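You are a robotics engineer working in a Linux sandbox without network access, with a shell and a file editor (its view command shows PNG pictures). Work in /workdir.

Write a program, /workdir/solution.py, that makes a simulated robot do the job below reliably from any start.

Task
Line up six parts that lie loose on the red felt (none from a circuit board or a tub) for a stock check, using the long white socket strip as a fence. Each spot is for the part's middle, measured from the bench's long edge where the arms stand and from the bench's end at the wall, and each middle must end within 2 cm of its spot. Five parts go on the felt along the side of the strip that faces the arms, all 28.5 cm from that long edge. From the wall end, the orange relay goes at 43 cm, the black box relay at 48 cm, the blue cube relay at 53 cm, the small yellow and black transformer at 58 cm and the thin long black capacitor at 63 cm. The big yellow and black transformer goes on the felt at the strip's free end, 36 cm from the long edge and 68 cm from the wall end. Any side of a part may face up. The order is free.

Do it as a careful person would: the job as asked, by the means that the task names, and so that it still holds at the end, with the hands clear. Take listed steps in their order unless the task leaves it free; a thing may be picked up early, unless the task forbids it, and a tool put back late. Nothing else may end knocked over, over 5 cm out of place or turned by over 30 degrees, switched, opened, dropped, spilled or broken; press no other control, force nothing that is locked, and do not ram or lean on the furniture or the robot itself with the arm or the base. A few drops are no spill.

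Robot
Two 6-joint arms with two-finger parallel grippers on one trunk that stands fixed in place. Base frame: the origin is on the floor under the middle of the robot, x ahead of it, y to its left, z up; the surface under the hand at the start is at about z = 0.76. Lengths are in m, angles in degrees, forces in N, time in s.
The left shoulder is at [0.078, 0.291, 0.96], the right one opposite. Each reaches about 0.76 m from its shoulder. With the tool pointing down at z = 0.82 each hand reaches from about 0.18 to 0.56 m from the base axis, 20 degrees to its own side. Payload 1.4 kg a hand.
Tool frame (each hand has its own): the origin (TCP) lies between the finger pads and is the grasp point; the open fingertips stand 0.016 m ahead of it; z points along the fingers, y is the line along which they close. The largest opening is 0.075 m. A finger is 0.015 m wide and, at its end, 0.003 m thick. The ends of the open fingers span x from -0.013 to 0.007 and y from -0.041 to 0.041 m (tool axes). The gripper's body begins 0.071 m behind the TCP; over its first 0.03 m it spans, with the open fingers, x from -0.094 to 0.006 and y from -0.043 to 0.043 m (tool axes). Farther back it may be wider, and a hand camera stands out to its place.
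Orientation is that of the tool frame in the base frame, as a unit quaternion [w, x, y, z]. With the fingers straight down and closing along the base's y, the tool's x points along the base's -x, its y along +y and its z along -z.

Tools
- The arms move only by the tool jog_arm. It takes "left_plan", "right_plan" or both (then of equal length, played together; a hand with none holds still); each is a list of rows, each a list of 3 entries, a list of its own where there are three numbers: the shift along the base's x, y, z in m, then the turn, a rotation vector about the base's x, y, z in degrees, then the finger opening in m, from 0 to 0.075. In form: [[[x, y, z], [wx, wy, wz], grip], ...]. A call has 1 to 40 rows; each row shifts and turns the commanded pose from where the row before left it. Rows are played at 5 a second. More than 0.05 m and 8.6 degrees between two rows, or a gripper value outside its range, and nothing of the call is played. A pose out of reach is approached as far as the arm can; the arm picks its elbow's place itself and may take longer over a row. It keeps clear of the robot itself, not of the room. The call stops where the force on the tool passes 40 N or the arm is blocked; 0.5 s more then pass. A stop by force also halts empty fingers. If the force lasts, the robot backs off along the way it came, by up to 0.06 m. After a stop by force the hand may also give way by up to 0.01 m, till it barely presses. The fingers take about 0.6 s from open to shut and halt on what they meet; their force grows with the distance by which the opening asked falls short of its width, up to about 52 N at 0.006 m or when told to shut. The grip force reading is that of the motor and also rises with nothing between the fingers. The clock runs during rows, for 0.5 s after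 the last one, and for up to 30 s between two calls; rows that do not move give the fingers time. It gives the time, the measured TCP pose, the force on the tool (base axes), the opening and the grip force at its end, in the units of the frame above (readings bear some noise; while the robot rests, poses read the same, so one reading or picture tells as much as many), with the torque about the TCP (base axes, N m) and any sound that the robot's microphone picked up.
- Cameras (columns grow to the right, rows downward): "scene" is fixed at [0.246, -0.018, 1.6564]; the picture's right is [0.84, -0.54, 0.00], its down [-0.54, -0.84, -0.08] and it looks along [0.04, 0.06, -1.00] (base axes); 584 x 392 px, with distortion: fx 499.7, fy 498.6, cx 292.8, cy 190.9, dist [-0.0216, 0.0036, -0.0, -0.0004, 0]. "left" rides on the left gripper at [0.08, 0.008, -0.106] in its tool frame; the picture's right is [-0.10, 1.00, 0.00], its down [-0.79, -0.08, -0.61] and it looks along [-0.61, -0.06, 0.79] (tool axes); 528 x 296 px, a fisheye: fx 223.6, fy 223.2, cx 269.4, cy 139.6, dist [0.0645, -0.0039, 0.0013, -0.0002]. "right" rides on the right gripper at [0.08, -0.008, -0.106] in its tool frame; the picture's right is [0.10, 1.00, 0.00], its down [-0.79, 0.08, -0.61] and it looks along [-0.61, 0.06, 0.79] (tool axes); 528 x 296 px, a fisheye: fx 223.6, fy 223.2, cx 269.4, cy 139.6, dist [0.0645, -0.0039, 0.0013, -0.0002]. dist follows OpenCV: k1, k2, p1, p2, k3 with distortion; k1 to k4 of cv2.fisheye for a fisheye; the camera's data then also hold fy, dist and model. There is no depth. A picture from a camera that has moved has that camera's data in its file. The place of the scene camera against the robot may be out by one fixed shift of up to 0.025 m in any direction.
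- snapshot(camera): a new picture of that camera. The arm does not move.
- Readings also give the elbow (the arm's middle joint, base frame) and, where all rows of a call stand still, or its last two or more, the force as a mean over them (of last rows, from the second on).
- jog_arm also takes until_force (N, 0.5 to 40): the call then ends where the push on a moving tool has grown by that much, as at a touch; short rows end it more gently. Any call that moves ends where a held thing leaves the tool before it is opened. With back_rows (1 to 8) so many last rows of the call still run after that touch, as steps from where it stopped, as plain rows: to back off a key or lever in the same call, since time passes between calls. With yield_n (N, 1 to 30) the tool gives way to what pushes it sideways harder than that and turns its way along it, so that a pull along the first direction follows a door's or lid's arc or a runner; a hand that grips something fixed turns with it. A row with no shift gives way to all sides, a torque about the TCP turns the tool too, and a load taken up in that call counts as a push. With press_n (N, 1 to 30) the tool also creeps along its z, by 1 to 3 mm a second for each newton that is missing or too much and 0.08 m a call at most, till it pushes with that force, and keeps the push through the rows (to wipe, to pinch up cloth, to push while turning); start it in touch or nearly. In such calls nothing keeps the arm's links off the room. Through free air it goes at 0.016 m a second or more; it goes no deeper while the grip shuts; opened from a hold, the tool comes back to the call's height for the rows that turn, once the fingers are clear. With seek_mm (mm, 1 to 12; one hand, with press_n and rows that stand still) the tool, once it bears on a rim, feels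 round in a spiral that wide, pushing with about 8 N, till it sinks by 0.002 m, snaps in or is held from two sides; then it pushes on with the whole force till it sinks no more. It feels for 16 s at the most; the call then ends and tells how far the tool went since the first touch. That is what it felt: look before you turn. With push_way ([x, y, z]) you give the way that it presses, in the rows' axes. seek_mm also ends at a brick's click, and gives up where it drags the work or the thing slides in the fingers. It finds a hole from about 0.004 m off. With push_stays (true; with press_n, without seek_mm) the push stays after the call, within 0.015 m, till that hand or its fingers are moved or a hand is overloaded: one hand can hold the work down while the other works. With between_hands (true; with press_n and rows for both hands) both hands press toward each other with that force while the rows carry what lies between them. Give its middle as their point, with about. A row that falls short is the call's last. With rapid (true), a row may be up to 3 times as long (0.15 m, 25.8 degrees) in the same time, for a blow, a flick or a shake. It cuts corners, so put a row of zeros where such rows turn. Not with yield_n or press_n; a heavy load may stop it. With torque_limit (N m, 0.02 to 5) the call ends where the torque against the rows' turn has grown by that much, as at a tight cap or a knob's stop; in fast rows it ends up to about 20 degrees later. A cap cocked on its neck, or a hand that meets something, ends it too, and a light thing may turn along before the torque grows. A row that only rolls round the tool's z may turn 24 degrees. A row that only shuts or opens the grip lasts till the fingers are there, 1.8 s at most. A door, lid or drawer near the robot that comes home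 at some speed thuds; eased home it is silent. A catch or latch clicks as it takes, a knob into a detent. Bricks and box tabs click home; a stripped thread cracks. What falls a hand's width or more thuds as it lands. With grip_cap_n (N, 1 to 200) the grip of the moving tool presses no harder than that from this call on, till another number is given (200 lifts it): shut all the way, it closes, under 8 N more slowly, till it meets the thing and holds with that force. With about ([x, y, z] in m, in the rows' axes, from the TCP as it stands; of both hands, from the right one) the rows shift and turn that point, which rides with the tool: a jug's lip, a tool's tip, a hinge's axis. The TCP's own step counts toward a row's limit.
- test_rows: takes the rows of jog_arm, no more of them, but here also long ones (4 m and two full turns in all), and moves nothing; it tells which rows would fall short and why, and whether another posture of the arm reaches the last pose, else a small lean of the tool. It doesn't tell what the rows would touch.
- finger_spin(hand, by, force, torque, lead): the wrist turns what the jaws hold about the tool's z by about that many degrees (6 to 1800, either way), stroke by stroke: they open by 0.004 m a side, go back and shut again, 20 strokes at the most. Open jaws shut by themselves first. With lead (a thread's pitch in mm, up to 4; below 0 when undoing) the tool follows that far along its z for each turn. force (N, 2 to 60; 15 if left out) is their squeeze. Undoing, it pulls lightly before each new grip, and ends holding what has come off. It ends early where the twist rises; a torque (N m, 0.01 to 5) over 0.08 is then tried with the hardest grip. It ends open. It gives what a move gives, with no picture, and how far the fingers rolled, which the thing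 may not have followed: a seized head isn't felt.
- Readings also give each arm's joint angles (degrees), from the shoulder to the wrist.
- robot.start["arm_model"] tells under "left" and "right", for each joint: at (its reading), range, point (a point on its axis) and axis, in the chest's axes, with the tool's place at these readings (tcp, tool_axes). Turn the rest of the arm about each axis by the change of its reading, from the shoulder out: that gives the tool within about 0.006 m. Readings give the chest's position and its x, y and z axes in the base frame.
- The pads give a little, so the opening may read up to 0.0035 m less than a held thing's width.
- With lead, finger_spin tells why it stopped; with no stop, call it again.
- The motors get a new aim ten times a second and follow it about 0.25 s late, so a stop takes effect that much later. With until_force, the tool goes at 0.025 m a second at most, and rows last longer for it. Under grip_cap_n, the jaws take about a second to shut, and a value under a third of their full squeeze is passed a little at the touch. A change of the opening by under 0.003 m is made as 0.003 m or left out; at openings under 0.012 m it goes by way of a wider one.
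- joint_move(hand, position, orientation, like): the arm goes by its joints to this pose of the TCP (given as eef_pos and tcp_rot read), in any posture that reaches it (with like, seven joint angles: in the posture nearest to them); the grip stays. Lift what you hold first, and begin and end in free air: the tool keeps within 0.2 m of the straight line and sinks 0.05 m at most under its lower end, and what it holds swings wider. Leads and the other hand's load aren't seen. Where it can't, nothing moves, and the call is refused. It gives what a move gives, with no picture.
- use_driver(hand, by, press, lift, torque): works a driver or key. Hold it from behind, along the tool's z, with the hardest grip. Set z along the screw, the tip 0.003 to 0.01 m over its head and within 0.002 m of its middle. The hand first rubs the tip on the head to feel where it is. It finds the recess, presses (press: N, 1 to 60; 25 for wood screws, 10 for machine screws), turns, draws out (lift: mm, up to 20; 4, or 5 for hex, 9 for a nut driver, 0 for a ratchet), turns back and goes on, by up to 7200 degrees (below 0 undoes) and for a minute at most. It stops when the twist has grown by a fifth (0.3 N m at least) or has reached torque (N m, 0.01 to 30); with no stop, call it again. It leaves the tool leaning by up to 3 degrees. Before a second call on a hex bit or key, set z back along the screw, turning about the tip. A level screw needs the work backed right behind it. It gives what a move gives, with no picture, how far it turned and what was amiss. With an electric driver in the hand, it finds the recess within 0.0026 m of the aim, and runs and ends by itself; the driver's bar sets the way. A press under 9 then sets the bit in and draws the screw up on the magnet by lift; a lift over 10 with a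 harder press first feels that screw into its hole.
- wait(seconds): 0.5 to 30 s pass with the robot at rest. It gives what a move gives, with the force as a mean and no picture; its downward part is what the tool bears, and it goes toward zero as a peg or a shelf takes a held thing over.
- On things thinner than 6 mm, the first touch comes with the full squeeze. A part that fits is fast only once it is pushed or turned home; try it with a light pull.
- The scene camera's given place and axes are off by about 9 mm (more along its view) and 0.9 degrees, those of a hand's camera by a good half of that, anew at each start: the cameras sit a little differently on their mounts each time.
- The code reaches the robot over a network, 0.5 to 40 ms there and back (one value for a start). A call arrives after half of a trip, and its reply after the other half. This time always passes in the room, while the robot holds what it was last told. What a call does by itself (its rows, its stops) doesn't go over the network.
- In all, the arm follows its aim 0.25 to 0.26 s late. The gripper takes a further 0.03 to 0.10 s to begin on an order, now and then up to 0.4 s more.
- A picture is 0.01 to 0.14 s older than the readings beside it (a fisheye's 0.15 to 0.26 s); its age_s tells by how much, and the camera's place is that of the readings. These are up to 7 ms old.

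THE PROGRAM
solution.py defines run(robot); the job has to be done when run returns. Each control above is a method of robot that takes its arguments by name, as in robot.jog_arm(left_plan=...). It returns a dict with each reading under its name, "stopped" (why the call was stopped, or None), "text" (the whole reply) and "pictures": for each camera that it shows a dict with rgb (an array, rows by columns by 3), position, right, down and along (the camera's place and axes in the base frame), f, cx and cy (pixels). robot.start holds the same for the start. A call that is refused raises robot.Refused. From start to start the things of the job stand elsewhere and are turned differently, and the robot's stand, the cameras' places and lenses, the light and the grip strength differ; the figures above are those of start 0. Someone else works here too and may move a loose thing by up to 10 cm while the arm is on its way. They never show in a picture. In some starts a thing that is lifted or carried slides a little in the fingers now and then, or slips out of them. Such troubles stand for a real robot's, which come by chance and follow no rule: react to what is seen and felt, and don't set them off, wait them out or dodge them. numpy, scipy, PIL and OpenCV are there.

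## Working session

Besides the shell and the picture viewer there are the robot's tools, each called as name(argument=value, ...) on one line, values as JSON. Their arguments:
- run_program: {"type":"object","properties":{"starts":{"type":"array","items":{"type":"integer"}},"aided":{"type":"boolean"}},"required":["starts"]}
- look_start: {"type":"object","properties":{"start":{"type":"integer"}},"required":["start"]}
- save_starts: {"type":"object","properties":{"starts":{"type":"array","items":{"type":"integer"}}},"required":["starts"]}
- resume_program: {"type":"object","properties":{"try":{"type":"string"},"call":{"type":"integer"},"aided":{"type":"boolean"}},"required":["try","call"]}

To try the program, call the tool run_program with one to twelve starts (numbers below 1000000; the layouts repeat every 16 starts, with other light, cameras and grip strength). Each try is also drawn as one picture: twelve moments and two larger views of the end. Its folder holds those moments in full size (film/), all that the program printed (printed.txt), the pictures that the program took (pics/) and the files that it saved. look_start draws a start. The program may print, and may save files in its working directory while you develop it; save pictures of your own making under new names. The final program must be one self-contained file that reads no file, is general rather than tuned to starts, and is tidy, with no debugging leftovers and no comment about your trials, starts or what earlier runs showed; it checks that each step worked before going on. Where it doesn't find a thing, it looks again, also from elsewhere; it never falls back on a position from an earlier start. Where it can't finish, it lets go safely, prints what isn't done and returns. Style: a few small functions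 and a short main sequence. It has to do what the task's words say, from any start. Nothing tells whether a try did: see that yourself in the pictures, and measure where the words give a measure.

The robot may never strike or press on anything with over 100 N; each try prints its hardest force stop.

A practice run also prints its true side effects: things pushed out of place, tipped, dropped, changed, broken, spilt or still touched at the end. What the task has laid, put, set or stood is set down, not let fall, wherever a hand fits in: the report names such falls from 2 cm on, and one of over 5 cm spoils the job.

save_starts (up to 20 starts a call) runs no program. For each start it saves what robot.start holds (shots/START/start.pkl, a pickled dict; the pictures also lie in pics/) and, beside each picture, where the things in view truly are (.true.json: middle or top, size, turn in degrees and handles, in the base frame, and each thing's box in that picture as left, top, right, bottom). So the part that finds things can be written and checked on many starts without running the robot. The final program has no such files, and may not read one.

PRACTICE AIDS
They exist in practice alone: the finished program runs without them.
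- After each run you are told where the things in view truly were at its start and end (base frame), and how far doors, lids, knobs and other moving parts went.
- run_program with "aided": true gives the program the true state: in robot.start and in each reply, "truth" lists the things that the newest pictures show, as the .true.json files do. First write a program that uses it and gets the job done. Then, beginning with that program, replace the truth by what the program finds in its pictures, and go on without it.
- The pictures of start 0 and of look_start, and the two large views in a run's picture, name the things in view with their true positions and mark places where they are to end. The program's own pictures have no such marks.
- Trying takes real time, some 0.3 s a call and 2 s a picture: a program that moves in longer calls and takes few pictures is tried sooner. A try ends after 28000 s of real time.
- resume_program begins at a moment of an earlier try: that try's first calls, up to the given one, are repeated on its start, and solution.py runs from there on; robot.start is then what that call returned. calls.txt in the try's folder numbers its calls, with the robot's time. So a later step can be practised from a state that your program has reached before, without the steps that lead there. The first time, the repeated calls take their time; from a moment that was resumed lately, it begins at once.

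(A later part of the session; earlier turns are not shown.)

```bash
cd /workdir/dev; ls; wc -l p1.py p2.py p3.py; cat build.sh; cat p1.py
```

```text
ba.py
base.py
build.sh
cam.py
carry.py
devtail.py
e1.py
e2.py
ev.py
fr.pkl
fr.py
fr2.py
gt.py
gt_003_start0.pkl
kin.py
m_left0.png
m_left1.png
m_right0.png
m_right1.png
m_scene0.png
m_scene1.png
m_scene2.png
m_scene3.png
mont.py
obs.py
obs_003_start0.pkl
obs_005_start12.pkl
obs_005_start4.pkl
obs_005_start5.pkl
obs_005_start7.pkl
p1.py
p2.py
p3.py
pics.py
plot.py
poses_003_start0.pkl
poses_005_start12.pkl
poses_005_start4.pkl
poses_005_start5.pkl
poses_005_start7.pkl
rb.py
sol.py
soldev.py
t.png
t1.py
t2.png
t2.py
t3.py
t4.py
t5.py
t6.py
t7.py
t8.py
t9.py
tips.py
touchtail.py
truth.py
u1.pkl
u1.py
u2.py
u3.py
u4.py
u5.py
u6.py
u7.py
u8.py
u9.py
v1.py
vis.py
w1.py
w2.py
w3.py
w4.py
w5.py
w6.py
w7.py
w8.py
  415 p1.py
  175 p2.py
  303 p3.py
  893 total
#!/bin/bash
cd /workdir/dev
cat p1.py p2.py p3.py > sol.py
cat sol.py devtail.py > soldev.py
if [ "$1" = final ]; then cp sol.py ../solution.py; else cp soldev.py ../solution.py; fi
python -c "import ast;ast.parse(open('/workdir/solution.py').read())"; wc -l sol.py
"""Line up six loose parts along the socket strip.

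Every hand-camera picture feeds one least-squares fit of the arms' joint and
camera errors, the bench's two edges and the parts' places. The spots are
measured from those edges. Each part is looked at closely, carried over, set
down and looked at again, until the pictures show all six on their spots.

Lengths are in metres and angles in degrees. Poses are 4 x 4 matrices in the
base frame. Bench coordinates are (from the long edge, from the wall end).
"""
import itertools
from dataclasses import dataclass, field

import cv2
import numpy as np
from scipy import ndimage
from scipy.optimize import least_squares
from scipy.spatial.transform import Rotation

FELT = 0.76
OPEN = 0.075
GRIP_FORCE = 18
STILL = ([0, 0, 0], [0, 0, 0])
STRAIGHT_ELBOW = 25
CARRY_HEIGHT = 0.036
HOVER_HEIGHT = 0.11
GRIP_SLACK, RELEASE_SLACK = 0.008, 0.005
TOLERANCE = 0.014
CAMERA = np.array([0.08, 0, -0.106])
PLATFORM, PLATFORM_UNDERSIDE = np.array([0.16, 0.41, 0.86]), 0.795
NO_YELLOW, SOME_YELLOW = (0, 0.05), (0.07, 0.72)
CELL = 0.0025
FLOOR_PLAN = np.stack(np.meshgrid(np.arange(0.05, 0.8, CELL), np.arange(-0.6, 0.6, CELL), indexing="ij"), -1)
FINGERTIPS = np.array([[0.007, -0.039, 0.016], [0.007, 0.039, 0.016]])
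# Likely size of an arm's errors: six joint offsets, tool shift at the start, camera turn, camera shift.
ARM_ERRORS = np.r_[0.5, 1, 1, 3.5, 2.5, 2.5, [0.008] * 3, [0.5] * 3, [0.006] * 3]
# How far friction keeps each joint behind its command.
TRAIL = np.array([0.2, 0.58, 0.38, 0.28, 0.27, 0.27])


class Part:
    def __init__(self, name, spot, colour, hull_mm, yellow):
        self.name, self.spot, self.colour, self.yellow = name, np.array(spot), colour, yellow
        self.hull = np.array(hull_mm) / 1000
        self.size = np.ptp(self.hull, axis=0)
        self.slender = self.size[0] > 2 * self.size[1]
        self.stay = None
        self.tried = []

    def seen_in(self, view):
        return bool(self.stay) and any(sighting.view is view for sighting in self.stay.sightings)


@dataclass(eq=False)
class Stay:
    """One spell of a part lying in one place, with its sightings there."""
    centre: np.ndarray
    sightings: list = field(default_factory=list)

    @property
    def yaw(self):
        return min(self.sightings, key=lambda s: s.distance / s.match).yaw if self.sightings else 0


@dataclass
class Sighting:
    view: "View"
    ray: np.ndarray
    height: float
    yaw: float
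    match: float

    @property
    def centre(self):
        return self.view.land(self.ray, self.height)

    @property
    def distance(self):
        return np.linalg.norm(self.view.local(self.centre))


def box(length, width, height):
    return list(itertools.product((-length / 2, length / 2), (-width / 2, width / 2), (0, height)))


def lying_cylinder(length, radius):
    return [(end, radius * np.cos(a), radius * (1 + np.sin(a)))
            for end in (-length / 2, length / 2) for a in np.radians(np.arange(0, 360, 30))]


def wanted_parts():
    return [
        Part("orange relay", (0.285, 0.43), "orange", box(29, 25, 20), (0, 0.4)),
        Part("black relay", (0.285, 0.48), "dark", box(18, 14, 13.5), NO_YELLOW),
        Part("blue relay", (0.285, 0.53), "blue", box(16, 14.5, 15), NO_YELLOW),
        Part("small transformer", (0.285, 0.58), "dark", box(15, 11, 2) + box(15, 3, 13) + box(9, 12, 10), SOME_YELLOW),
        Part("capacitor", (0.285, 0.63), "dark", lying_cylinder(32, 6.3), NO_YELLOW),
        Part("big transformer", (0.36, 0.68), "dark", box(35, 27, 21) + box(25, 22, 29), SOME_YELLOW),
    ]


# ---------------------------------------------------------------- geometry

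def rigid(turn, shift):
    pose = np.zeros(np.shape(turn)[:-2] + (4, 4))
    pose[..., :3, :3], pose[..., :3, 3], pose[..., 3, 3] = turn, shift, 1
    return pose


def carry(pose, points):
    return points @ np.swapaxes(pose[..., :3, :3], -1, -2) + pose[..., None, :3, 3]


def unit(vectors):
    return vectors / np.linalg.norm(vectors, axis=-1, keepdims=True)


def about_z(yaw):
    return Rotation.from_euler("z", yaw, degrees=True).as_matrix()


def shifted(pose, shift):
    return rigid(np.eye(3), shift) @ pose


def raised(pose, height):
    return shifted(pose, (0, 0, height))


def turn_between(start, end):
    return Rotation.from_matrix(end[..., :3, :3] @ np.swapaxes(start[..., :3, :3], -1, -2)).as_rotvec(degrees=True)


def tool_turn(heading, lean, tilt=0):
    """Fingers down, their tips leaning toward the heading; the hand camera is behind them."""
    angles = np.stack(np.broadcast_arrays(heading, -lean, tilt), -1)
    return Rotation.from_euler("ZYX", angles, degrees=True).as_matrix() * (-1, 1, -1)


def tool_angles(pose):
    return Rotation.from_matrix(pose[..., :3, :3] * (-1, 1, -1)).as_euler("ZYX", degrees=True) * (1, -1, 1)


def waypoints(start, goal, step):
    """Poses along the straight way; the heading never swings round through the robot's rear."""
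    ends = [np.r_[pose[:3, 3], tool_angles(pose)] for pose in (start, goal)]
    change = ends[1] - ends[0]
    count = int(max(np.linalg.norm(change[:3]) / step, np.linalg.norm(change[3:]) / 6.5)) + 2
    between = np.linspace(*ends, count)
    return rigid(tool_turn(*between[:, 3:].T), between[:, :3])


def ramp(value, zero, one):
    return np.clip((value - zero) / (one - zero), 0, 1)


def blur(image, sigma):
    return cv2.GaussianBlur(image, (0, 0), sigma)


# ---------------------------------------------------------------- arms

class Kinematics:
    """An arm's joint chain, with the errors that the pictures have revealed."""

    def __init__(self, model, chest):
        self.joints = [k for k, (low, high) in enumerate(model["range"]) if low < high]
        self.zero, self.limits, points, axes = (
            np.array(model[key])[self.joints] for key in ("at", "range", "point", "axis"))
        self.limits[2, 0] = STRAIGHT_ELBOW
        self.axes, self.points = unit(axes), points + chest
        self.base = self.points[0, :2]
        self.tool = rigid(Rotation.from_matrix(np.transpose(model["tool_axes"])).as_matrix(), chest + model["tcp"])
        self.twists = np.zeros((6, 4, 4))
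        self.twists[:, :3, :3] = np.cross(np.eye(3), self.axes[:, None])
        self.twists[:, :3, 3] = np.cross(self.points, self.axes)
        self.errors = np.zeros(len(ARM_ERRORS))

    def links(self, angles):
        """How each link has moved from where the model has it."""
        a = np.radians(angles - self.zero)[..., None, None]
        steps = np.eye(4) + np.sin(a) * self.twists + (1 - np.cos(a)) * (self.twists @ self.twists)
        return np.array(list(itertools.accumulate(np.moveaxis(steps, -3, 0), np.matmul)))

    def true_links(self, angles, errors):
        drift = (self.links(self.zero + errors[:6])[-1] @ self.tool - self.tool)[:3, 3]
        return shifted(self.links(angles + errors[:6]), errors[6:9] - drift)

    def correction(self, angles, errors):
        """What turns a pose as read into the true one."""
        return self.true_links(angles, errors)[-1] @ np.linalg.inv(self.links(angles)[-1])

    def solve(self, poses):
        """Joint readings for true tool poses, and their room to the joint limits (0 if out of reach)."""
        angles = np.tile(self.zero, (len(poses), 1))
        for _ in range(16):
            links = self.true_links(angles, self.errors)
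            tool = links[-1] @ self.tool
            axes = np.einsum("jnab,jb->nja", links[..., :3, :3], self.axes)
            points = np.einsum("jnab,jb->nja", links[..., :3, :], np.c_[self.points, np.ones(6)])
            effect = np.dstack([np.cross(axes, tool[:, None, :3, 3] - points), 0.3 * axes])
            miss = np.c_[poses[:, :3, 3] - tool[:, :3, 3], 0.3 * np.radians(turn_between(tool, poses))]
            step = np.linalg.solve(effect @ effect.transpose(0, 2, 1) + 1e-4 * np.eye(6), effect @ miss[..., None])
            angles = np.clip(angles + np.clip(np.degrees(step[..., 0]), -25, 25), *self.limits.T)
        room = np.abs(angles[..., None] - self.limits).min((1, 2))
        return angles, room * (np.linalg.norm(miss, axis=1) < 0.001)


class Arm(Kinematics):
    def __init__(self, robot, side):
        super().__init__(robot.start["arm_model"][side], np.array(robot.start["chest position"]))
        self.robot, self.side, self.reading = robot, side, robot.start
        self.opening, self.trail = OPEN, np.zeros(6)

    def read(self, name):
        return np.array(self.reading[f"{self.side}_{name}"])

    def angles(self):
        return self.read("joint angles")[self.joints]

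    def read_pose(self):
        return rigid(Rotation.from_quat(np.roll(self.read("tcp_rot"), -1)).as_matrix(), self.read("eef_pos"))

    def pose(self):
        return self.correction(self.angles(), self.errors) @ self.read_pose()

    def distance_to(self, goal):
        return np.linalg.norm((goal - self.pose())[:3, 3])

    def jog(self, steps, **limits):
        """Play (shift, turn) steps; False if the robot stopped them."""
        rows = [[list(shift), list(turn), self.opening] for shift, turn in steps]
        for first in range(0, len(rows), 40):
            self.reading = self.robot.jog_arm(**{f"{self.side}_plan": rows[first:first + 40]}, **limits)
            if self.reading["stopped"]:
                return False
        return True

    def commands(self, path):
        """The poses to ask for so that the tool truly follows a path, each joint being led by its trail."""
        angles, trails = self.solve(path)[0], [self.trail]
        for change in np.diff(angles, axis=0):
            trails.append(np.clip(trails[-1] + 6 * change, -TRAIL, TRAIL))
        self.trail = trails[-1]
        return self.links(angles + trails)[-1] @ np.linalg.inv(self.true_links(angles, self.errors)[-1]) @ path

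    def move(self, goal, step=0.03, within=0.015, tries=2, **limits):
        """Go straight to a true pose; True if the tool got there."""
        for _ in range(tries):
            path = self.commands(waypoints(self.pose(), goal, step))
            steps = zip(np.diff(path[:, :3, 3], axis=0).tolist(), turn_between(path[:-1], path[1:]).tolist())
            if not self.jog([*steps, STILL], **limits) or self.distance_to(goal) < within:
                break
        return self.distance_to(goal) < within

    def set_fingers(self, opening):
        self.opening = float(np.clip(opening, 0, OPEN))
        self.jog([STILL] * 3, grip_cap_n=GRIP_FORCE)

    def photograph(self):
        """A view taken once the arm has come to rest."""
        for _ in range(4):
            before = self.angles()
            self.reading = self.robot.wait(seconds=0.5)
            if np.abs(self.angles() - before).max() < 0.25:
                break
        return View(self, self.robot.snapshot(camera=self.side)["pictures"][self.side])


# ---------------------------------------------------------------- vision

class View:
    """One hand-camera picture, split into colour layers."""

    def __init__(self, arm, picture):
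        self.arm, self.angles = arm, arm.angles()
        axes = Rotation.from_matrix(np.transpose([picture["right"], picture["down"], picture["along"]]))
        self.pose = self.read_pose = rigid(axes.as_matrix(), picture["position"])
        self.lens = np.array([[picture["f"], 0, picture["cx"]], [0, picture["fy"], picture["cy"]], [0, 0, 1]])
        self.distortion = np.array(picture["dist"], float)
        rows, columns = np.indices(picture["rgb"].shape[:2])
        lit = np.hypot(columns - picture["cx"], rows - picture["cy"]) < 1.15 * picture["f"]
        self.layers = colour_layers(picture["rgb"], lit)
        self.outline = self.rays(felt_outline(self.layers))
        self.tips = carry(np.linalg.inv(self.read_pose) @ arm.read_pose(), FINGERTIPS)
        self.tip_pixels = [find_fingertip(self.layers["felt"], guess) for guess in self.pixels(self.tips)]

    def pixels(self, local):
        across = np.hypot(local[..., 0], local[..., 1]) + 1e-9
        angle = np.arctan2(across, local[..., 2])
        radius = angle * np.polyval(np.r_[self.distortion[::-1], 1], angle ** 2)
        return local[..., :2] * (radius / across)[..., None] * np.diag(self.lens)[:2] + self.lens[:2, 2]

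    def rays(self, pixels):
        if not len(pixels):
            return np.zeros((0, 3))
        flat = cv2.fisheye.undistortPoints(np.array(pixels, float)[:, None], self.lens, self.distortion)
        return unit(np.c_[flat[:, 0], np.ones(len(flat))])

    def local(self, points):
        return (points - self.pose[:3, 3]) @ self.pose[:3, :3]

    def land(self, rays, height):
        """Where rays from the camera come down to a height."""
        eye, way = self.pose[:3, 3], rays @ self.pose[:3, :3].T
        return eye + way * (height - eye[2]) / np.minimum(way[..., 2:], -1e-3)

    def from_above(self, layer, grid, height):
        points = np.dstack([grid, np.full(grid.shape[:2], height)])
        return cv2.remap(self.layers[layer], self.pixels(self.local(points)).astype("f4"), None, cv2.INTER_LINEAR)


def colour_layers(rgb, lit):
    """Soft masks, judged against the felt nearby so that light and shade cancel out."""
    red, green, blue = cv2.split(blur(rgb.astype("f4"), 0.6) + 1)
    redness = red - green
    reddish = (green < 0.66 * red) & (green - blue < 0.14 * red) & (red > 25)
    usual = np.median(redness[reddish]) if reddish.any() else 255
    weight = (reddish & (redness > 0.35 * usual)).astype("f4")
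    level = (blur(weight * redness, 10) + 0.01 * usual) / (blur(weight, 10) + 0.01)
    solid = ramp(redness / level, 0.75, 0.25)
    warm = ramp((green - blue) / level, 0.08, 0.38)
    felt = (1 - solid) * (1 - warm)
    yellow = warm * ramp(green / red, 0.78, 0.86) * ramp(blue / green, 0.8, 0.65)
    bluish = ramp((blue - np.maximum(red, green)) / level, 0.05, 0.35) * ramp(blue / red, 1.2, 1.5)
    white = large_areas((np.minimum(red, blue) > 1.35 * level) & (felt + warm < 0.5), 1500)
    not_dark = cv2.dilate(cv2.erode(warm - yellow + bluish + white, np.ones((5, 5))), np.ones((7, 7)))
    layers = dict(felt=felt, yellow=yellow, orange=warm - yellow, blue=solid * np.minimum(2 * blur(bluish, 2), 1),
                  dark=(1 - felt) * np.maximum(1 - not_dark, 0), lit=1)
    return {name: np.float32(layer * lit) for name, layer in layers.items()}


def large_areas(mask, least):
    _, labels, stats, _ = cv2.connectedComponentsWithStats(mask.astype("u1"))
    return mask & (stats[labels, cv2.CC_STAT_AREA] >= least)


def felt_outline(layers):
    """Pixels on the felt's outer border, without those where the picture ends."""
    fine = large_areas(cv2.resize(layers["felt"], None, fx=4, fy=4) > 0.3, 16000).astype("u1")
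    borders = cv2.findContours(fine, cv2.RETR_EXTERNAL, cv2.CHAIN_APPROX_NONE)[0]
    pixels = (np.concatenate([np.zeros((0, 2))] + [border[::40, 0] for border in borders]) + 0.5) / 4 - 0.5
    inner = ndimage.binary_erosion(layers["lit"], iterations=4)
    return pixels[inner[pixels[:, 1].astype(int), pixels[:, 0].astype(int)]]


def find_fingertip(felt, guess):
    """The top of the finger near a pixel, if it stands out against bare felt."""
    corner = guess.astype(int) - (24, 22)
    window = cv2.resize(felt[corner[1]:corner[1] + 56, corner[0]:corner[0] + 48], None, fx=4, fy=4) < 0.5
    labels = ndimage.label(window)[0]
    rows, columns = np.nonzero(labels == np.bincount(labels[-1], window[-1]).argmax())
    top = rows.min()
    if top == 0 or np.ptp(columns[rows < top + 40]) > 56:
        return np.full(2, np.nan)
    return corner + (np.array([columns[rows < top + 8].mean(), top]) + 0.5) / 4 - 0.5


def silhouettes(view, part, centre, yaws, step):
    """The part as this view would show it at each yaw, drawn on a level grid through its centre."""
    shapes = (part.hull - (0, 0, part.size[2] / 2)) @ about_z(-yaws)
    outlines = (view.land(view.local(centre + shapes), centre[2]) - centre)[..., 1::-1] / step
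    half = min(int(np.abs(outlines).max()) + 2, 80)
    stencils = np.zeros((len(yaws), 2 * half + 1, 2 * half + 1), "f4")
    for stencil, outline in zip(stencils, outlines):
        cv2.fillConvexPoly(stencil, cv2.convexHull(np.int32((outline + half) * 16)), 1, cv2.LINE_8, 4)
    return stencils


def square_grid(centre, count, step):
    return centre[:2] + step * (np.moveaxis(np.indices((count, count)), 0, -1) - count // 2)


def match_silhouette(view, part, centre):
    """Slide and turn the part's silhouette over the picture near a place, and judge the best fit."""
    for cells, slack, yaws in ((16, 6, np.arange(0, 180, 15)), (40, 5, np.arange(0, 180, 5))):
        step = part.size[0] / cells
        stencils = silhouettes(view, part, centre, yaws, step)
        patch = view.from_above(part.colour, square_grid(centre, stencils.shape[1] + 2 * slack, step), centre[2])
        scores = np.array([blur(cv2.matchTemplate(patch - 0.5, s, cv2.TM_CCORR), 1) for s in stencils])
        best = ndimage.gaussian_filter1d(scores.max((1, 2)), 1, mode="wrap").argmax()
        peak = np.maximum(scores[best] - scores[best].max() + cells / 4, 0)
        centre = centre + np.r_[np.array(ndimage.center_of_mass(peak)) - slack, 0] * step
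        inside = np.pad(stencils[best], cells // 2) > 0
        gap = ndimage.distance_transform_edt(~inside) * step / (0.001 + 0.006 * np.linalg.norm(view.local(centre)))
        ring = (gap > 1) & (gap < 2.5)
        own, felt, yellow, lit = (view.from_above(layer, square_grid(centre, len(inside), step), centre[2])
                                  for layer in (part.colour, "felt", "yellow", "lit"))
        match = own[inside].mean() - 2 * own[ring].mean() - 0.5 * (1 - felt[ring].mean())
        if match < 0.3 or not part.yellow[0] <= yellow[inside].mean() <= part.yellow[1]:
            return None
    if lit[gap < 0.7].min() < 0.5:
        return None
    return Sighting(view, unit(view.local(centre)), centre[2], yaws[best], match)


def look_alikes(view, part):
    """Everything in the picture that looks like the part and has felt around it."""
    height, sigma = FELT + part.size[2] / 2, 0.35 * part.size[1] / CELL
    own, felt = (view.from_above(layer, FLOOR_PLAN, height) for layer in (part.colour, "felt"))
    blob = blur(own, sigma) * blur(felt, 4 * sigma)
    peaks = (blob == cv2.dilate(blob, None)) & (blob > 0.25)
    guesses = [np.r_[place, height] for place in FLOOR_PLAN[peaks]]
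    found = (match_silhouette(view, part, guess) for guess in guesses if np.linalg.norm(view.local(guess)) < 0.5)
    return [sighting for sighting in found if sighting and sighting.match > 0.55]


def find_parts(view, parts):
    """Each part's sightings, best first. A thing counts only as the part that it fits best."""
    found = sorted(((s, part) for part in parts for s in look_alikes(view, part)), key=lambda pair: -pair[0].match)
    sightings = {part: [] for part in parts}
    for k, (sighting, part) in enumerate(found):
        if all(np.linalg.norm(sighting.centre - better.centre) > 0.012 for better, _ in found[:k]):
            sightings[part].append(sighting)
    return sightings
```

```bash
cd /workdir/dev; cat p2.py
```

```text
# ---------------------------------------------------------------- what is known

class Bench:
    """The corner where the long edge meets the wall end, and the way across the bench."""

    def __init__(self, x, y, angle):
        self.values, self.corner = np.array([x, y, angle]), np.array([x, y])
        self.axes = about_z(angle)[:2, :2].T * [[1], [-1]]

    def measure(self, points):
        return (points[..., :2] - self.corner) @ self.axes

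    def locate(self, spots):
        return self.corner + spots @ self.axes


def outermost_line(offsets):
    """Where most outline points line up with next to none beyond them, and how many do."""
    lines = np.arange(-1, 1, 0.005)
    votes = (np.abs(offsets - lines[:, None]) < 0.012).sum(1) - (offsets < lines[:, None] - 0.04).sum(1)
    return lines[votes.argmax()], votes.max()


def soften(residuals):
    return 2 * np.arcsinh(np.ravel(residuals) / 2)


class World:
    def __init__(self, arms, parts):
        self.arms, self.parts = arms, parts
        self.views, self.stays, self.bench, self.room = [], [], None, None

    def doubt(self, arm):
        """How far off a thing seen with this arm's camera may still be."""
        return 0.012 + 0.13 * 0.75 ** sum(view.arm is arm for view in self.views)

    def add(self, view):
        view.pose = self.camera_poses([view], view.arm.errors)[0]
        for part, sightings in find_parts(view, self.parts).items():
            self.track(part, view, sightings)
        self.views.append(view)
        self.adjust()

    def track(self, part, view, sightings):
        doubt = self.doubt(view.arm)
        near = [s for s in sightings if part.stay and np.linalg.norm(s.centre - part.stay.centre) < doubt]
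        if near:
            part.stay.sightings.append(near[0])
        elif sightings and sightings[0].match > 0.7:
            self.note(part, Stay(sightings[0].centre, sightings[:1]))
        elif part.stay and view.from_above("felt", square_grid(part.stay.centre, 15, doubt / 7), FELT).min() > 0.5:
            part.stay = None

    def note(self, part, stay):
        part.stay = stay
        self.stays.append(stay)

    def outline(self, view):
        """The felt's outline where it is near and not hidden by the platform: its rays and where they land."""
        points = view.land(view.outline, FELT)
        good = np.linalg.norm(view.local(points), axis=1) < 0.8
        for height in (PLATFORM_UNDERSIDE, PLATFORM[2]):
            good &= (np.abs(view.land(view.outline, height)) - PLATFORM)[:, :2].max(1) > 0.015
        return view.outline[good], points[good]

    def find_bench(self):
        points = np.concatenate([self.outline(view)[1] for view in self.views])
        trials = []
        for angle in range(-70, 71):
            turned = Bench(0, 0, angle)
            corner, votes = zip(*map(outermost_line, turned.measure(points).T))
            trials.append((sum(votes), min(votes), *turned.locate(np.array(corner)), angle))
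        _, weaker, *values = max(trials)
        self.bench = Bench(*values) if weaker >= 10 else None
        self.adjust()

    def edge_rays(self):
        """Outline rays that end on the long edge (0) or the wall end (1), with their view and edge."""
        found = [np.zeros((0, 5))]
        for k, view in enumerate(self.views if self.bench else []):
            rays, points = self.outline(view)
            offsets, eye = self.bench.measure(points), self.bench.measure(view.pose[:3, 3])
            for edge in np.nonzero(eye > 0.005)[0]:
                on = (np.abs(offsets[:, edge]) < self.doubt(view.arm)) & (offsets[:, 1 - edge] > 0.03)
                found.append(np.c_[rays[on], np.tile((k, edge), (on.sum(), 1))])
        found = np.concatenate(found)
        return found[:, :3], found[:, 3].astype(int), found[:, 4].astype(int)

    @staticmethod
    def mount(errors):
        return rigid(Rotation.from_rotvec(errors[9:12], degrees=True).as_matrix(), errors[12:])

    def camera_poses(self, views, errors):
        angles, poses = np.array([view.angles for view in views]), np.array([view.read_pose for view in views])
        return views[0].arm.correction(angles, errors) @ poses @ self.mount(errors)

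    def tip_misfit(self, view, seen, errors):
        return np.nan_to_num(view.pixels(carry(np.linalg.inv(self.mount(errors)), view.tips)) - seen) / 0.5

    def adjust(self):
        """Fit the arms' errors, the bench and the parts' places to all that has been seen."""
        stays = [stay for stay in self.stays if stay.sightings]
        sightings = [s for stay in stays for s in stay.sightings]
        of_stay = np.repeat(np.arange(len(stays)), [len(stay.sightings) for stay in stays])
        of_view = np.array([self.views.index(s.view) for s in sightings], int)
        seen = np.reshape([s.ray for s in sightings], (-1, 3))
        spread = np.array([np.hypot(0.003, 0.0008 / s.distance) for s in sightings])[:, None]
        heights = [stay.centre[2] for stay in stays]
        rays, ray_view, ray_edge = self.edge_rays()
        own = [[view for view in self.views if view.arm is arm] for arm in self.arms]
        tips = [np.ma.median(np.ma.masked_invalid([v.tip_pixels for v in views]), 0).filled(np.nan) if views else None
                for views in own]

        def unpack(values):
            errors = values[:30].reshape(2, 15) * ARM_ERRORS
            poses = np.zeros((len(self.views), 4, 4))
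            for arm, views, error in zip(self.arms, own, errors):
                if views:
                    poses[[view.arm is arm for view in self.views]] = self.camera_poses(views, error)
            return errors, poses, Bench(*values[30:33]), np.c_[values[33:].reshape(-1, 2), heights]

        def misfit(values):
            errors, poses, bench, centres = unpack(values)
            turns, eyes = poses[:, :3, :3], poses[:, :3, 3]
            parts = (unit(centres[of_stay] - eyes[of_view]) - np.einsum("nij,nj->ni", turns[of_view], seen)) / spread
            along = np.c_[bench.axes[::-1], [0, 0]][ray_edge]
            planes = unit(np.cross(np.r_[bench.corner, FELT] - eyes[ray_view], along))
            edges = np.einsum("ni,nij,nj->n", planes, turns[ray_view], rays) / 0.006
            fingers = [self.tip_misfit(views[0], *rest) for views, *rest in zip(own, tips, errors) if views]
            return np.r_[values[:30], values[30:33] - start[30:33], soften(parts), soften(edges), soften(fingers)]

        start = np.r_[np.ravel([arm.errors / ARM_ERRORS for arm in self.arms]),
                      self.bench.values if self.bench else np.zeros(3), np.ravel([s.centre[:2] for s in stays])]
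        errors, poses, bench, centres = unpack(least_squares(misfit, start, x_scale="jac", ftol=1e-4).x)
        for arm, error in zip(self.arms, errors):
            arm.errors = error
        for view, pose in zip(self.views, poses):
            view.pose = pose
        for stay, centre in zip(stays, centres):
            stay.centre = centre
        self.bench = self.bench and bench

    def map_obstacles(self):
        """Signed distance to whatever else stands on the bench: wherever no view has shown felt."""
        bare = sum(view.from_above("felt", FLOOR_PLAN, FELT) > 0.6 for view in self.views
                   if view.pose[2, 3] > FELT + 0.15) >= 2
        bare |= self.bench.measure(FLOOR_PLAN)[..., 0] < 0.008
        for part in self.parts:
            if part.stay:
                bare |= np.linalg.norm(FLOOR_PLAN - part.stay.centre[:2], axis=2) < 0.5 * np.hypot(*part.size[:2]) + 0.003
        taken = ndimage.binary_opening(~bare, iterations=2)
        self.room = CELL * (ndimage.distance_transform_edt(~taken) - ndimage.distance_transform_edt(taken))

    def clearance(self, points, ignore):
        """The least gap of each set of points to the fixed things, the robot's platform and the other parts."""
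        cells = np.clip(np.rint((points[..., :2] - FLOOR_PLAN[0, 0]) / CELL), 0, np.array(self.room.shape) - 1)
        beside, height = self.room[cells[..., 0].astype(int), cells[..., 1].astype(int)], points[..., 2] - FELT
        # Fixed things are taken to be 25 mm high at their rim and to rise inward from there.
        gaps = [np.maximum(beside, 0.7 * (height - 0.025 + np.maximum(beside, -0.04))),
                (np.abs(points) - PLATFORM).max(-1) - 0.004]
        for part in self.parts:
            if part.stay and part is not ignore:
                gaps.append((np.abs((points - part.stay.centre) @ about_z(part.stay.yaw)) - part.size / 2).max(-1))
        return np.min(gaps, 0).min(-1)

    def error(self, part):
        """How far the part was last seen from its spot."""
        if not part.stay:
            return np.inf
        return np.linalg.norm(self.bench.measure(part.stay.centre) - part.spot)

    def astray(self):
        return [part for part in self.parts if self.error(part) > TOLERANCE]
```

```bash
cd /workdir/dev; cat p3.py; cat devtail.py
```

```text
# ---------------------------------------------------------------- planning

@dataclass
class Plan:
    cost: float
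    arm: Arm
    part: Part
    pick: np.ndarray
    place: np.ndarray
    width: float


def combinations(*values):
    return [grid.ravel() for grid in np.meshgrid(*values)]


def hand_points(width, slack):
    """Tool-frame points on the wedge-shaped fingers, opened round each width, and on the camera."""
    depth, along, outward, side = combinations([0, 0.008, 0.016, 0.027, 0.04, 0.055, 0.07], [0, 0.3, 0.65, 1],
                                               [0, 1], [-1, 1])
    across = side * (np.asarray(width)[..., None] / 2 + outward * (slack + 0.003 + 0.5 * depth))
    fingers = np.stack(np.broadcast_arrays(0.007 - along * (0.02 + 0.7 * depth), across, 0.016 - depth), -1)
    camera = CAMERA + np.transpose(combinations([-0.018, 0.018], [-0.025, 0, 0.025], [0.015, -0.02, -0.06]))
    body = np.transpose(combinations([-0.094, -0.05, 0.006], [-0.045, 0.045], [-0.071]))
    rest = np.r_[camera, body]
    return np.concatenate([fingers, np.broadcast_to(rest, fingers.shape[:-2] + rest.shape)], -2)


def load_points(part):
    """Points round the foot of a part that is held in line with the hand: (ahead, aside, up)."""
    half = part.size[:2] / 2 if part.slender else part.size[[0, 0]] / 2
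    return np.transpose(combinations([-1, 0, 1], [-1, 0, 1], [0])) * np.r_[half, 0]


def grip_poses(part, places, headings, leans):
    """Tool poses that put the pads on either side of a part, with the fingertips just clear of the felt."""
    turn = tool_turn(headings, leans)
    lowest = (turn[:, 2] @ np.transpose([(0.007, 0, 0.016), (-0.013, 0, 0.016)])).min(1)
    tip_height = max(0.002, part.size[2] - 0.017)
    return rigid(turn, np.c_[places - 0.01 * turn[:, :2, 2], FELT + tip_height - lowest])


def hover(poses):
    """Drawn back along the fingers to where the hand camera sees the place well."""
    poses = poses.copy()
    poses[..., :3, 3] += poses[..., :3, 2] * HOVER_HEIGHT / poses[..., 2:3, 2]
    return poses


def reach_cost(world, arm, poses):
    room = np.minimum(arm.solve(poses)[1], arm.solve(hover(poses))[1] + 3)
    other = next(a for a in world.arms if a is not arm)
    apart = np.linalg.norm(poses[:, :2, 3] - rest_pose(world, other)[:2, 3], axis=1)
    cost = 3 * ramp(room, 22, 5) + 4 * ramp(apart, 0.26, 0.19) + np.abs(tool_angles(poses)[:, 1] - 20) / 25
    return np.where((room > 5) & (apart > 0.19), cost, np.inf)


def gap_cost(gap):
    return np.where(gap > 0, 5 * ramp(gap, 0.008, 0), np.inf)


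def pick_options(world, arm, part):
    """Grips on the part where it lies: poses, the widths they close on and their costs."""
    twists, leans = combinations(np.arange(-180, 180, 15), np.arange(-30, 50, 5))
    headings = (part.stay.yaw + twists + 180) % 360 - 180
    centre, (cos, sin) = part.stay.centre, np.abs([np.cos(np.radians(twists)), np.sin(np.radians(twists))])
    poses = grip_poses(part, centre[:2], headings, leans)
    widths = sin * part.size[0] + cos * part.size[1]
    # Close square to the faces: across a slender part, and else on the ends, which carry no pins.
    cost = 8 * sin * cos + (20 * sin ** 2 if part.slender else 0.7 * cos ** 2)
    cost += reach_cost(world, arm, poses) + np.where(np.abs(headings) < 165, 0, np.inf)
    for used, heading in part.tried:
        cost += 1 + 2 * (used is arm) * (np.abs(headings - heading) < 35)
    poses, widths, cost = (array[cost < 15] for array in (poses, widths, cost))
    eyes = carry(hover(poses), CAMERA[None])
    sight = centre + (eyes - centre) * np.linspace(0.1, 0.6, 11)[:, None]
    cost += gap_cost(world.clearance(carry(poses, hand_points(widths, GRIP_SLACK)), part))
    return poses, widths, cost + 5 * ramp(world.clearance(sight, part), 0.008, -0.004)


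def place_options(world, arm, part, targets, target_costs):
    """Ways to set the part down at one of some bench places: poses and their costs."""
    which, headings, leans = combinations(np.arange(len(targets)), np.arange(-150, 151, 15), np.arange(-30, 50, 5))
    places = world.bench.locate(targets)[which]
    poses = grip_poses(part, places, headings, leans)
    cost = reach_cost(world, arm, poses) + target_costs[which]
    poses, places, headings, cost = (array[np.isfinite(cost)] for array in (poses, places, headings, cost))
    width = part.size[1 if part.slender else 0]
    load = np.c_[places, np.full(len(places), FELT)][:, None] + load_points(part) @ about_z(-headings)
    points = np.concatenate([carry(poses, hand_points(width, RELEASE_SLACK)), load], 1)
    return poses, cost + gap_cost(world.clearance(points, part))


def way_is_clear(world, part, pick, place, width):
    path = waypoints(raised(pick, CARRY_HEIGHT), raised(place, CARRY_HEIGHT), 0.01)
    foot = np.r_[part.stay.centre[:2], FELT] + load_points(part) @ about_z(-tool_angles(pick)[0])
    points = np.r_[hand_points(width, 0), carry(np.linalg.inv(pick), foot)]
    return world.clearance(carry(path, points), part).min() > 0.002


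def plan_move(world, arm, part, targets, target_costs):
    """The cheapest way for this arm to take the part to one of the targets, or None."""
    picks, widths, pick_costs = pick_options(world, arm, part)
    if not np.isfinite(pick_costs).any():
        return None
    places, place_costs = place_options(world, arm, part, targets, target_costs)
    if not len(places):
        return None
    (pick_headings, pick_leans, _), (place_headings, place_leans, _) = tool_angles(picks).T, tool_angles(places).T
    tipping = np.abs(pick_leans[:, None] - place_leans)
    costs = (pick_costs[:, None] + place_costs + np.where(tipping < 16, tipping / 6, np.inf)
             + np.abs(pick_headings[:, None] - place_headings) / 200)
    for best in np.argsort(costs, axis=None)[:60]:
        i, j = np.unravel_index(best, costs.shape)
        place = raised(places[j], 0.5 * part.size[0] * np.sin(np.radians(tipping[i, j])))
        if np.isfinite(costs[i, j]) and way_is_clear(world, part, picks[i], place, widths[i]):
            return Plan(costs[i, j], arm, part, picks[i], place, widths[i])
    return None


def plan_to_spot(world, arm, part):
    nudges = np.array([(0, 0), (-5, 0), (0, 5), (0, -5), (-9, 0), (0, 9), (0, -9), (-6, 6), (-6, -6)]) / 1000
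    return plan_move(world, arm, part, part.spot + nudges, np.linalg.norm(nudges, axis=1) / 0.003)


def plan_aside(world, arm, part):
    """To open felt in the middle, from where the part is easier to take and is in nothing's way."""
    targets = np.transpose(combinations([0.12, 0.18], np.arange(0.44, 0.72, 0.05)))
    targets = targets[np.linalg.norm(targets - world.bench.measure(part.stay.centre), axis=1) > 0.05]
    return plan_move(world, arm, part, targets, np.linalg.norm(targets - part.spot, axis=1) / 0.05)


def cheapest(plans):
    return min(filter(None, plans), key=lambda plan: plan.cost - 200 * plan.part.size[2], default=None)


# ---------------------------------------------------------------- looking and handling

def rest_pose(world, arm):
    """Up and out to the arm's own side, but well off the wall."""
    places = np.c_[np.full(4, 0.28), np.sign(arm.base[1]) * np.array([0.3, 0.26, 0.22, 0.18])]
    clear = [place for place in places if world.bench and world.bench.measure(place)[1] > 0.285]
    return rigid(tool_turn(0, 10), np.r_[clear[0] if clear else places[-1], 0.98])


def rest(world, arm):
    if arm.distance_to(rest_pose(world, arm)) > 0.03:
        arm.move(rest_pose(world, arm), step=0.04)


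def look_from(world, arm, pose):
    for other in world.arms:
        if other is not arm:
            rest(world, other)
    arm.move(pose, step=0.04)
    if arm.read("opening") < OPEN - 0.003:
        arm.set_fingers(OPEN)
    world.add(arm.photograph())
    return world.views[-1]


def viewpoint(world, arm, spot, turn, lean, height):
    """A pose in easy reach from which the hand camera looks toward a place on the bench."""
    target = np.r_[world.bench.locate(np.array(spot)), FELT]
    way = target[:2] - arm.base
    tool = tool_turn(np.degrees(np.arctan2(way[1], way[0])) + turn, lean)
    sight = tool @ (-0.34, 0, 0.94)
    place = target + sight * height / sight[2] - tool @ CAMERA
    place[:2] = world.bench.locate(np.maximum(world.bench.measure(place), (-np.inf, 0.3)))
    out = np.maximum(place[:2], (0.26, -np.inf)) - arm.base
    place[:2] = arm.base + unit(out) * np.clip(np.linalg.norm(out), 0.27, 0.4 + lean / 400)
    return rigid(tool, place)


VIEWPOINTS = [((0.29, 0.49), 0, 25, 0.21), ((0.31, 0.64), 0, 25, 0.21), ((0.20, 0.56), 55, 10, 0.28),
              ((0.20, 0.56), -55, 10, 0.28), ((0.15, 0.68), -30, 20, 0.22), ((0.20, 0.30), 40, 15, 0.30)]


def get_bearings(world):
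    """Look round until the bench's corner is known, then all over the felt with both hands."""
    rest(world, world.arms[0])
    for aside, headings in ((0.17, (-60, 0, 60)), (0.27, (-100, 0, 100))):
        for arm, heading in itertools.product(world.arms, headings):
            look_from(world, arm, rigid(tool_turn(heading, 15), (0.34, np.sign(arm.base[1]) * aside, 0.98)))
        world.find_bench()
        if world.bench:
            for arm, view in itertools.product(world.arms[::-1], VIEWPOINTS):
                look_from(world, arm, viewpoint(world, arm, *view))
            world.find_bench()
            return


def count_parts(world, swing):
    """Look over the felt until every part has been seen afresh; returns those that were not."""
    fresh, unseen = [], world.parts
    for arm, (spot, turn, lean, height) in itertools.product(world.arms, VIEWPOINTS):
        if unseen:
            fresh.append(look_from(world, arm, viewpoint(world, arm, spot, turn + swing, lean, height)))
            unseen = [part for part in world.parts if not any(part.seen_in(view) for view in fresh)]
    return unseen


def line_up_on(world, plan, planner):
    """Hover over the part and look, planning anew until the grip rests on a close picture."""
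    for _ in range(4):
        view = look_from(world, plan.arm, hover(plan.pick))
        if not plan.part.seen_in(view):
            return None
        sighting = plan.part.stay.sightings[-1]
        plan.part.stay.centre = sighting.centre
        plan = planner(world, plan.arm, plan.part)
        if not plan or (plan.arm.distance_to(hover(plan.pick)) < 0.05 and sighting.distance < 0.32
                        and np.linalg.norm(turn_between(plan.arm.pose(), plan.pick)) < 35):
            return plan
    return None


def lower(arm, goal):
    """Come straight down, the last stretch slowly and only as far as a touch; True if the hand got there."""
    arm.move(raised(goal, 0.015), step=0.012, within=0.004)
    for _ in range(2):
        arm.move(goal, step=0.004, within=0.002, until_force=10)
        if (arm.pose() - goal)[2, 3] < 0.003:
            break
    return arm.distance_to(goal) < 0.005


def holds(arm, part):
    return part.size.min() - 0.006 < arm.read("opening") < np.hypot(*part.size[:2]) + 0.003


def let_go(arm):
    arm.set_fingers(arm.read("opening") + 2 * RELEASE_SLACK + 0.002)
    arm.move(raised(arm.pose(), CARRY_HEIGHT), step=0.01)


def transfer(world, plan):
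    """Pick the part up and set it down as planned; False if any step fails."""
    arm, part = plan.arm, plan.part
    arm.move(hover(plan.pick))
    arm.set_fingers(plan.width + 2 * GRIP_SLACK)
    if not (arm.move(raised(plan.pick, CARRY_HEIGHT), step=0.02, within=0.005, tries=3) and lower(arm, plan.pick)):
        arm.move(raised(plan.pick, CARRY_HEIGHT), step=0.01)
        return False
    arm.set_fingers(0)
    in_hand, part.stay = carry(np.linalg.inv(plan.pick), part.stay.centre[None]), None
    arrived = all(holds(arm, part) and arm.move(raised(pose, CARRY_HEIGHT), step=step, within=0.008, tries=3)
                  for pose, step in ((plan.pick, 0.008), (plan.place, 0.02)))
    if holds(arm, part):
        if not arrived:
            arm.move(raised(plan.pick, CARRY_HEIGHT), step=0.02)
        lower(arm, plan.place if arrived else plan.pick)
    done = holds(arm, part) and arrived
    if done:
        world.note(part, Stay(carry(arm.pose(), in_hand)[0]))
    let_go(arm)
    return done


def handle(world, plan, planner):
    """One attempt at a part, ending with a look at the result."""
    arm, part, heading = plan.arm, plan.part, tool_angles(plan.pick)[0]
    plan = line_up_on(world, plan, planner)
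    part.tried.append((arm, heading))
    if plan:
        transfer(world, plan)
        look_from(world, arm, hover(raised(arm.pose(), -CARRY_HEIGHT)))


def next_move(world):
    """The best move to a spot, else one that makes room, with the planner that found it."""
    world.map_obstacles()
    parts = [part for part in world.astray() if part.stay and len(part.tried) < 8]
    for planner in (plan_to_spot, plan_aside):
        plan = cheapest(planner(world, arm, part) for arm in world.arms for part in parts)
        if plan:
            return plan, planner
    return None


def line_up(world):
    """Work until a fresh count shows every part on its spot; returns the parts that it does not."""
    for swing in (0, 25, -25, 45, -45) * 2:
        located = [part for part in world.parts if part.stay]
        while all(part.stay for part in located) and (move := next_move(world)):
            handle(world, *move)
        unseen = count_parts(world, swing)
        undone = [part for part in world.parts if part in unseen or part in world.astray()]
        if not undone:
            break
    return undone


def run(robot):
    world = World([Arm(robot, "left"), Arm(robot, "right")], wanted_parts())
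    get_bearings(world)
    undone = line_up(world) if world.bench else world.parts
    for arm in world.arms:
        rest(world, arm)
    for part in undone:
        print(f"Not done: the {part.name} was not seen on its spot.")


# ================================================================ DEV ONLY
import pickle as _pickle, time as _time, traceback as _tb, copy as _copy
np.set_printoptions(precision=3, suppress=True, linewidth=200)
_EV = []
_ST = dict(robot=None, depth=0)


def _ev(*a):
    r = _ST["robot"]
    _EV.append(f"[{len(r.log):3d} t{r.now:6.1f}] " + "  " * _ST["depth"] + " ".join(str(x) for x in a))


def _pack(reply):
    out = dict(reply)
    if out.get("pictures"):
        out["pictures"] = {c: dict(p, rgb=cv2.imencode(".png", np.ascontiguousarray(p["rgb"]))[1].tobytes()) for c, p in out["pictures"].items()}
    return out


class _Proxy:
    def __init__(self, robot):
        self._r, self.start, self.Refused, self.log, self.now = robot, robot.start, robot.Refused, [], 0.0
        self.world = None

    def __getattr__(self, name):
        def call(**kw):
            reply = getattr(self._r, name)(**kw)
            self.log.append((name, kw, _pack(reply)))
            self.now = reply.get("time_s", self.now)
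            if reply.get("stopped"):
                _ev("STOPPED", name, reply["stopped"], {k: v for k, v in kw.items() if "plan" not in k})
            return reply
        return call


def _pose(p):
    return f"{np.round(p[:3, 3] * 1000).astype(int).tolist()} {np.round(tool_angles(p)).astype(int).tolist()}"


def _show(x):
    if isinstance(x, Plan):
        return f"<{x.part.name} {x.arm.side} cost {x.cost:.1f} pick {_pose(x.pick)} place {_pose(x.place)} w {x.width * 1000:.0f}>"
    if isinstance(x, np.ndarray) and x.shape == (4, 4):
        return _pose(x)
    if isinstance(x, Arm):
        return x.side
    if isinstance(x, Part):
        return x.name
    if isinstance(x, (World, View)):
        return ""
    if isinstance(x, (list, tuple)):
        return "(" + ", ".join(_show(y) for y in x) + ")"
    return getattr(x, "__name__", None) or (f"{x:.4g}" if isinstance(x, float) else str(x))


def _trace(fn, after=None, pre=True):
    def wrapped(*a, **k):
        if pre:
            _ev(fn.__name__, *map(_show, a), *(f"{n}={_show(v)}" for n, v in k.items()))
        _ST["depth"] += 1
        try:
            out = fn(*a, **k)
        finally:
            _ST["depth"] -= 1
        text = after(out, *a, **k) if after else _show(out)
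        if text:
            _ev("->" if pre else "*", fn.__name__, text)
        return out
    wrapped.__name__ = fn.__name__
    return wrapped


def _after_move(out, arm, goal, **k):
    return (f"{arm.side} {_pose(goal)} ok={out} miss {np.round((arm.pose() - goal)[:3, 3] * 1000, 1)} "
            f"rot {np.linalg.norm(turn_between(arm.pose(), goal)):.1f} F {arm.read('wrist_force')} open {arm.read('opening') * 1000:.1f}")


def _after_add(out, world, view):
    _ST["robot"].world = world
    seen = [f"{p.name[:5]}{p.stay.sightings[-1].match:.2f}{np.round(p.stay.centre[:2] * 1000).astype(int).tolist()}y{p.stay.yaw:.0f}"
            + ("NEW" if len(p.stay.sightings) == 1 else "") for p in world.parts if p.seen_in(view)]
    return f"#{len(world.views) - 1} {view.arm.side} " + " ".join(seen) + " lost:" + ",".join(p.name for p in world.parts if not p.stay)


Arm.move = _trace(Arm.move, _after_move, pre=False)
Arm.set_fingers = _trace(Arm.set_fingers, lambda o, arm, w, **k: f"{arm.side} {w * 1000:.1f} -> {arm.read('opening') * 1000:.1f} force {arm.read('gripper_force')} F {arm.read('wrist_force')}", pre=False)
World.add = _trace(World.add, _after_add, pre=False)
World.find_bench = _trace(World.find_bench, lambda o, w: str(w.bench and w.bench.values), pre=False)
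for _n in ("get_bearings", "count_parts", "line_up_on", "lower", "transfer", "handle", "next_move", "let_go"):
    if _n in globals():
        globals()[_n] = _trace(globals()[_n])
_run = run


def run(robot):
    r = _ST["robot"] = _Proxy(robot)
    t0 = _time.time()
    try:
        _run(r)
    except Exception:
        print(_tb.format_exc()[-1500:])
    w = r.world
    if w is not None:
        for arm in w.arms:
            _ev("errors", arm.side, np.round(arm.errors * np.r_[[1] * 6, [1000] * 3, [1] * 3, [1000] * 3], 1))
        if w.bench:
            _ev("bench", w.bench.values)
            for p in w.parts:
                _ev("final", p.name, p.stay and (np.round(p.stay.centre * 1000, 1), np.round((w.bench.measure(p.stay.centre) - p.spot) * 1000, 1)))
    if type(robot).__name__ != "Replay":
        open("events.txt", "w").write("\n".join(_EV) + "\n")
        _pickle.dump((_pack(r.start), r.log), open("log.pkl", "wb"))
        n = sum("] " in e and e.split("] ", 1)[1].lstrip().startswith("transfer") for e in _EV)
        print(f"calls {len(r.log)} views {len(w.views) if w else 0} transfers {n} stops {sum('STOPPED' in e for e in _EV)} robot {r.now:.0f}s real {_time.time() - t0:.0f}s")
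```

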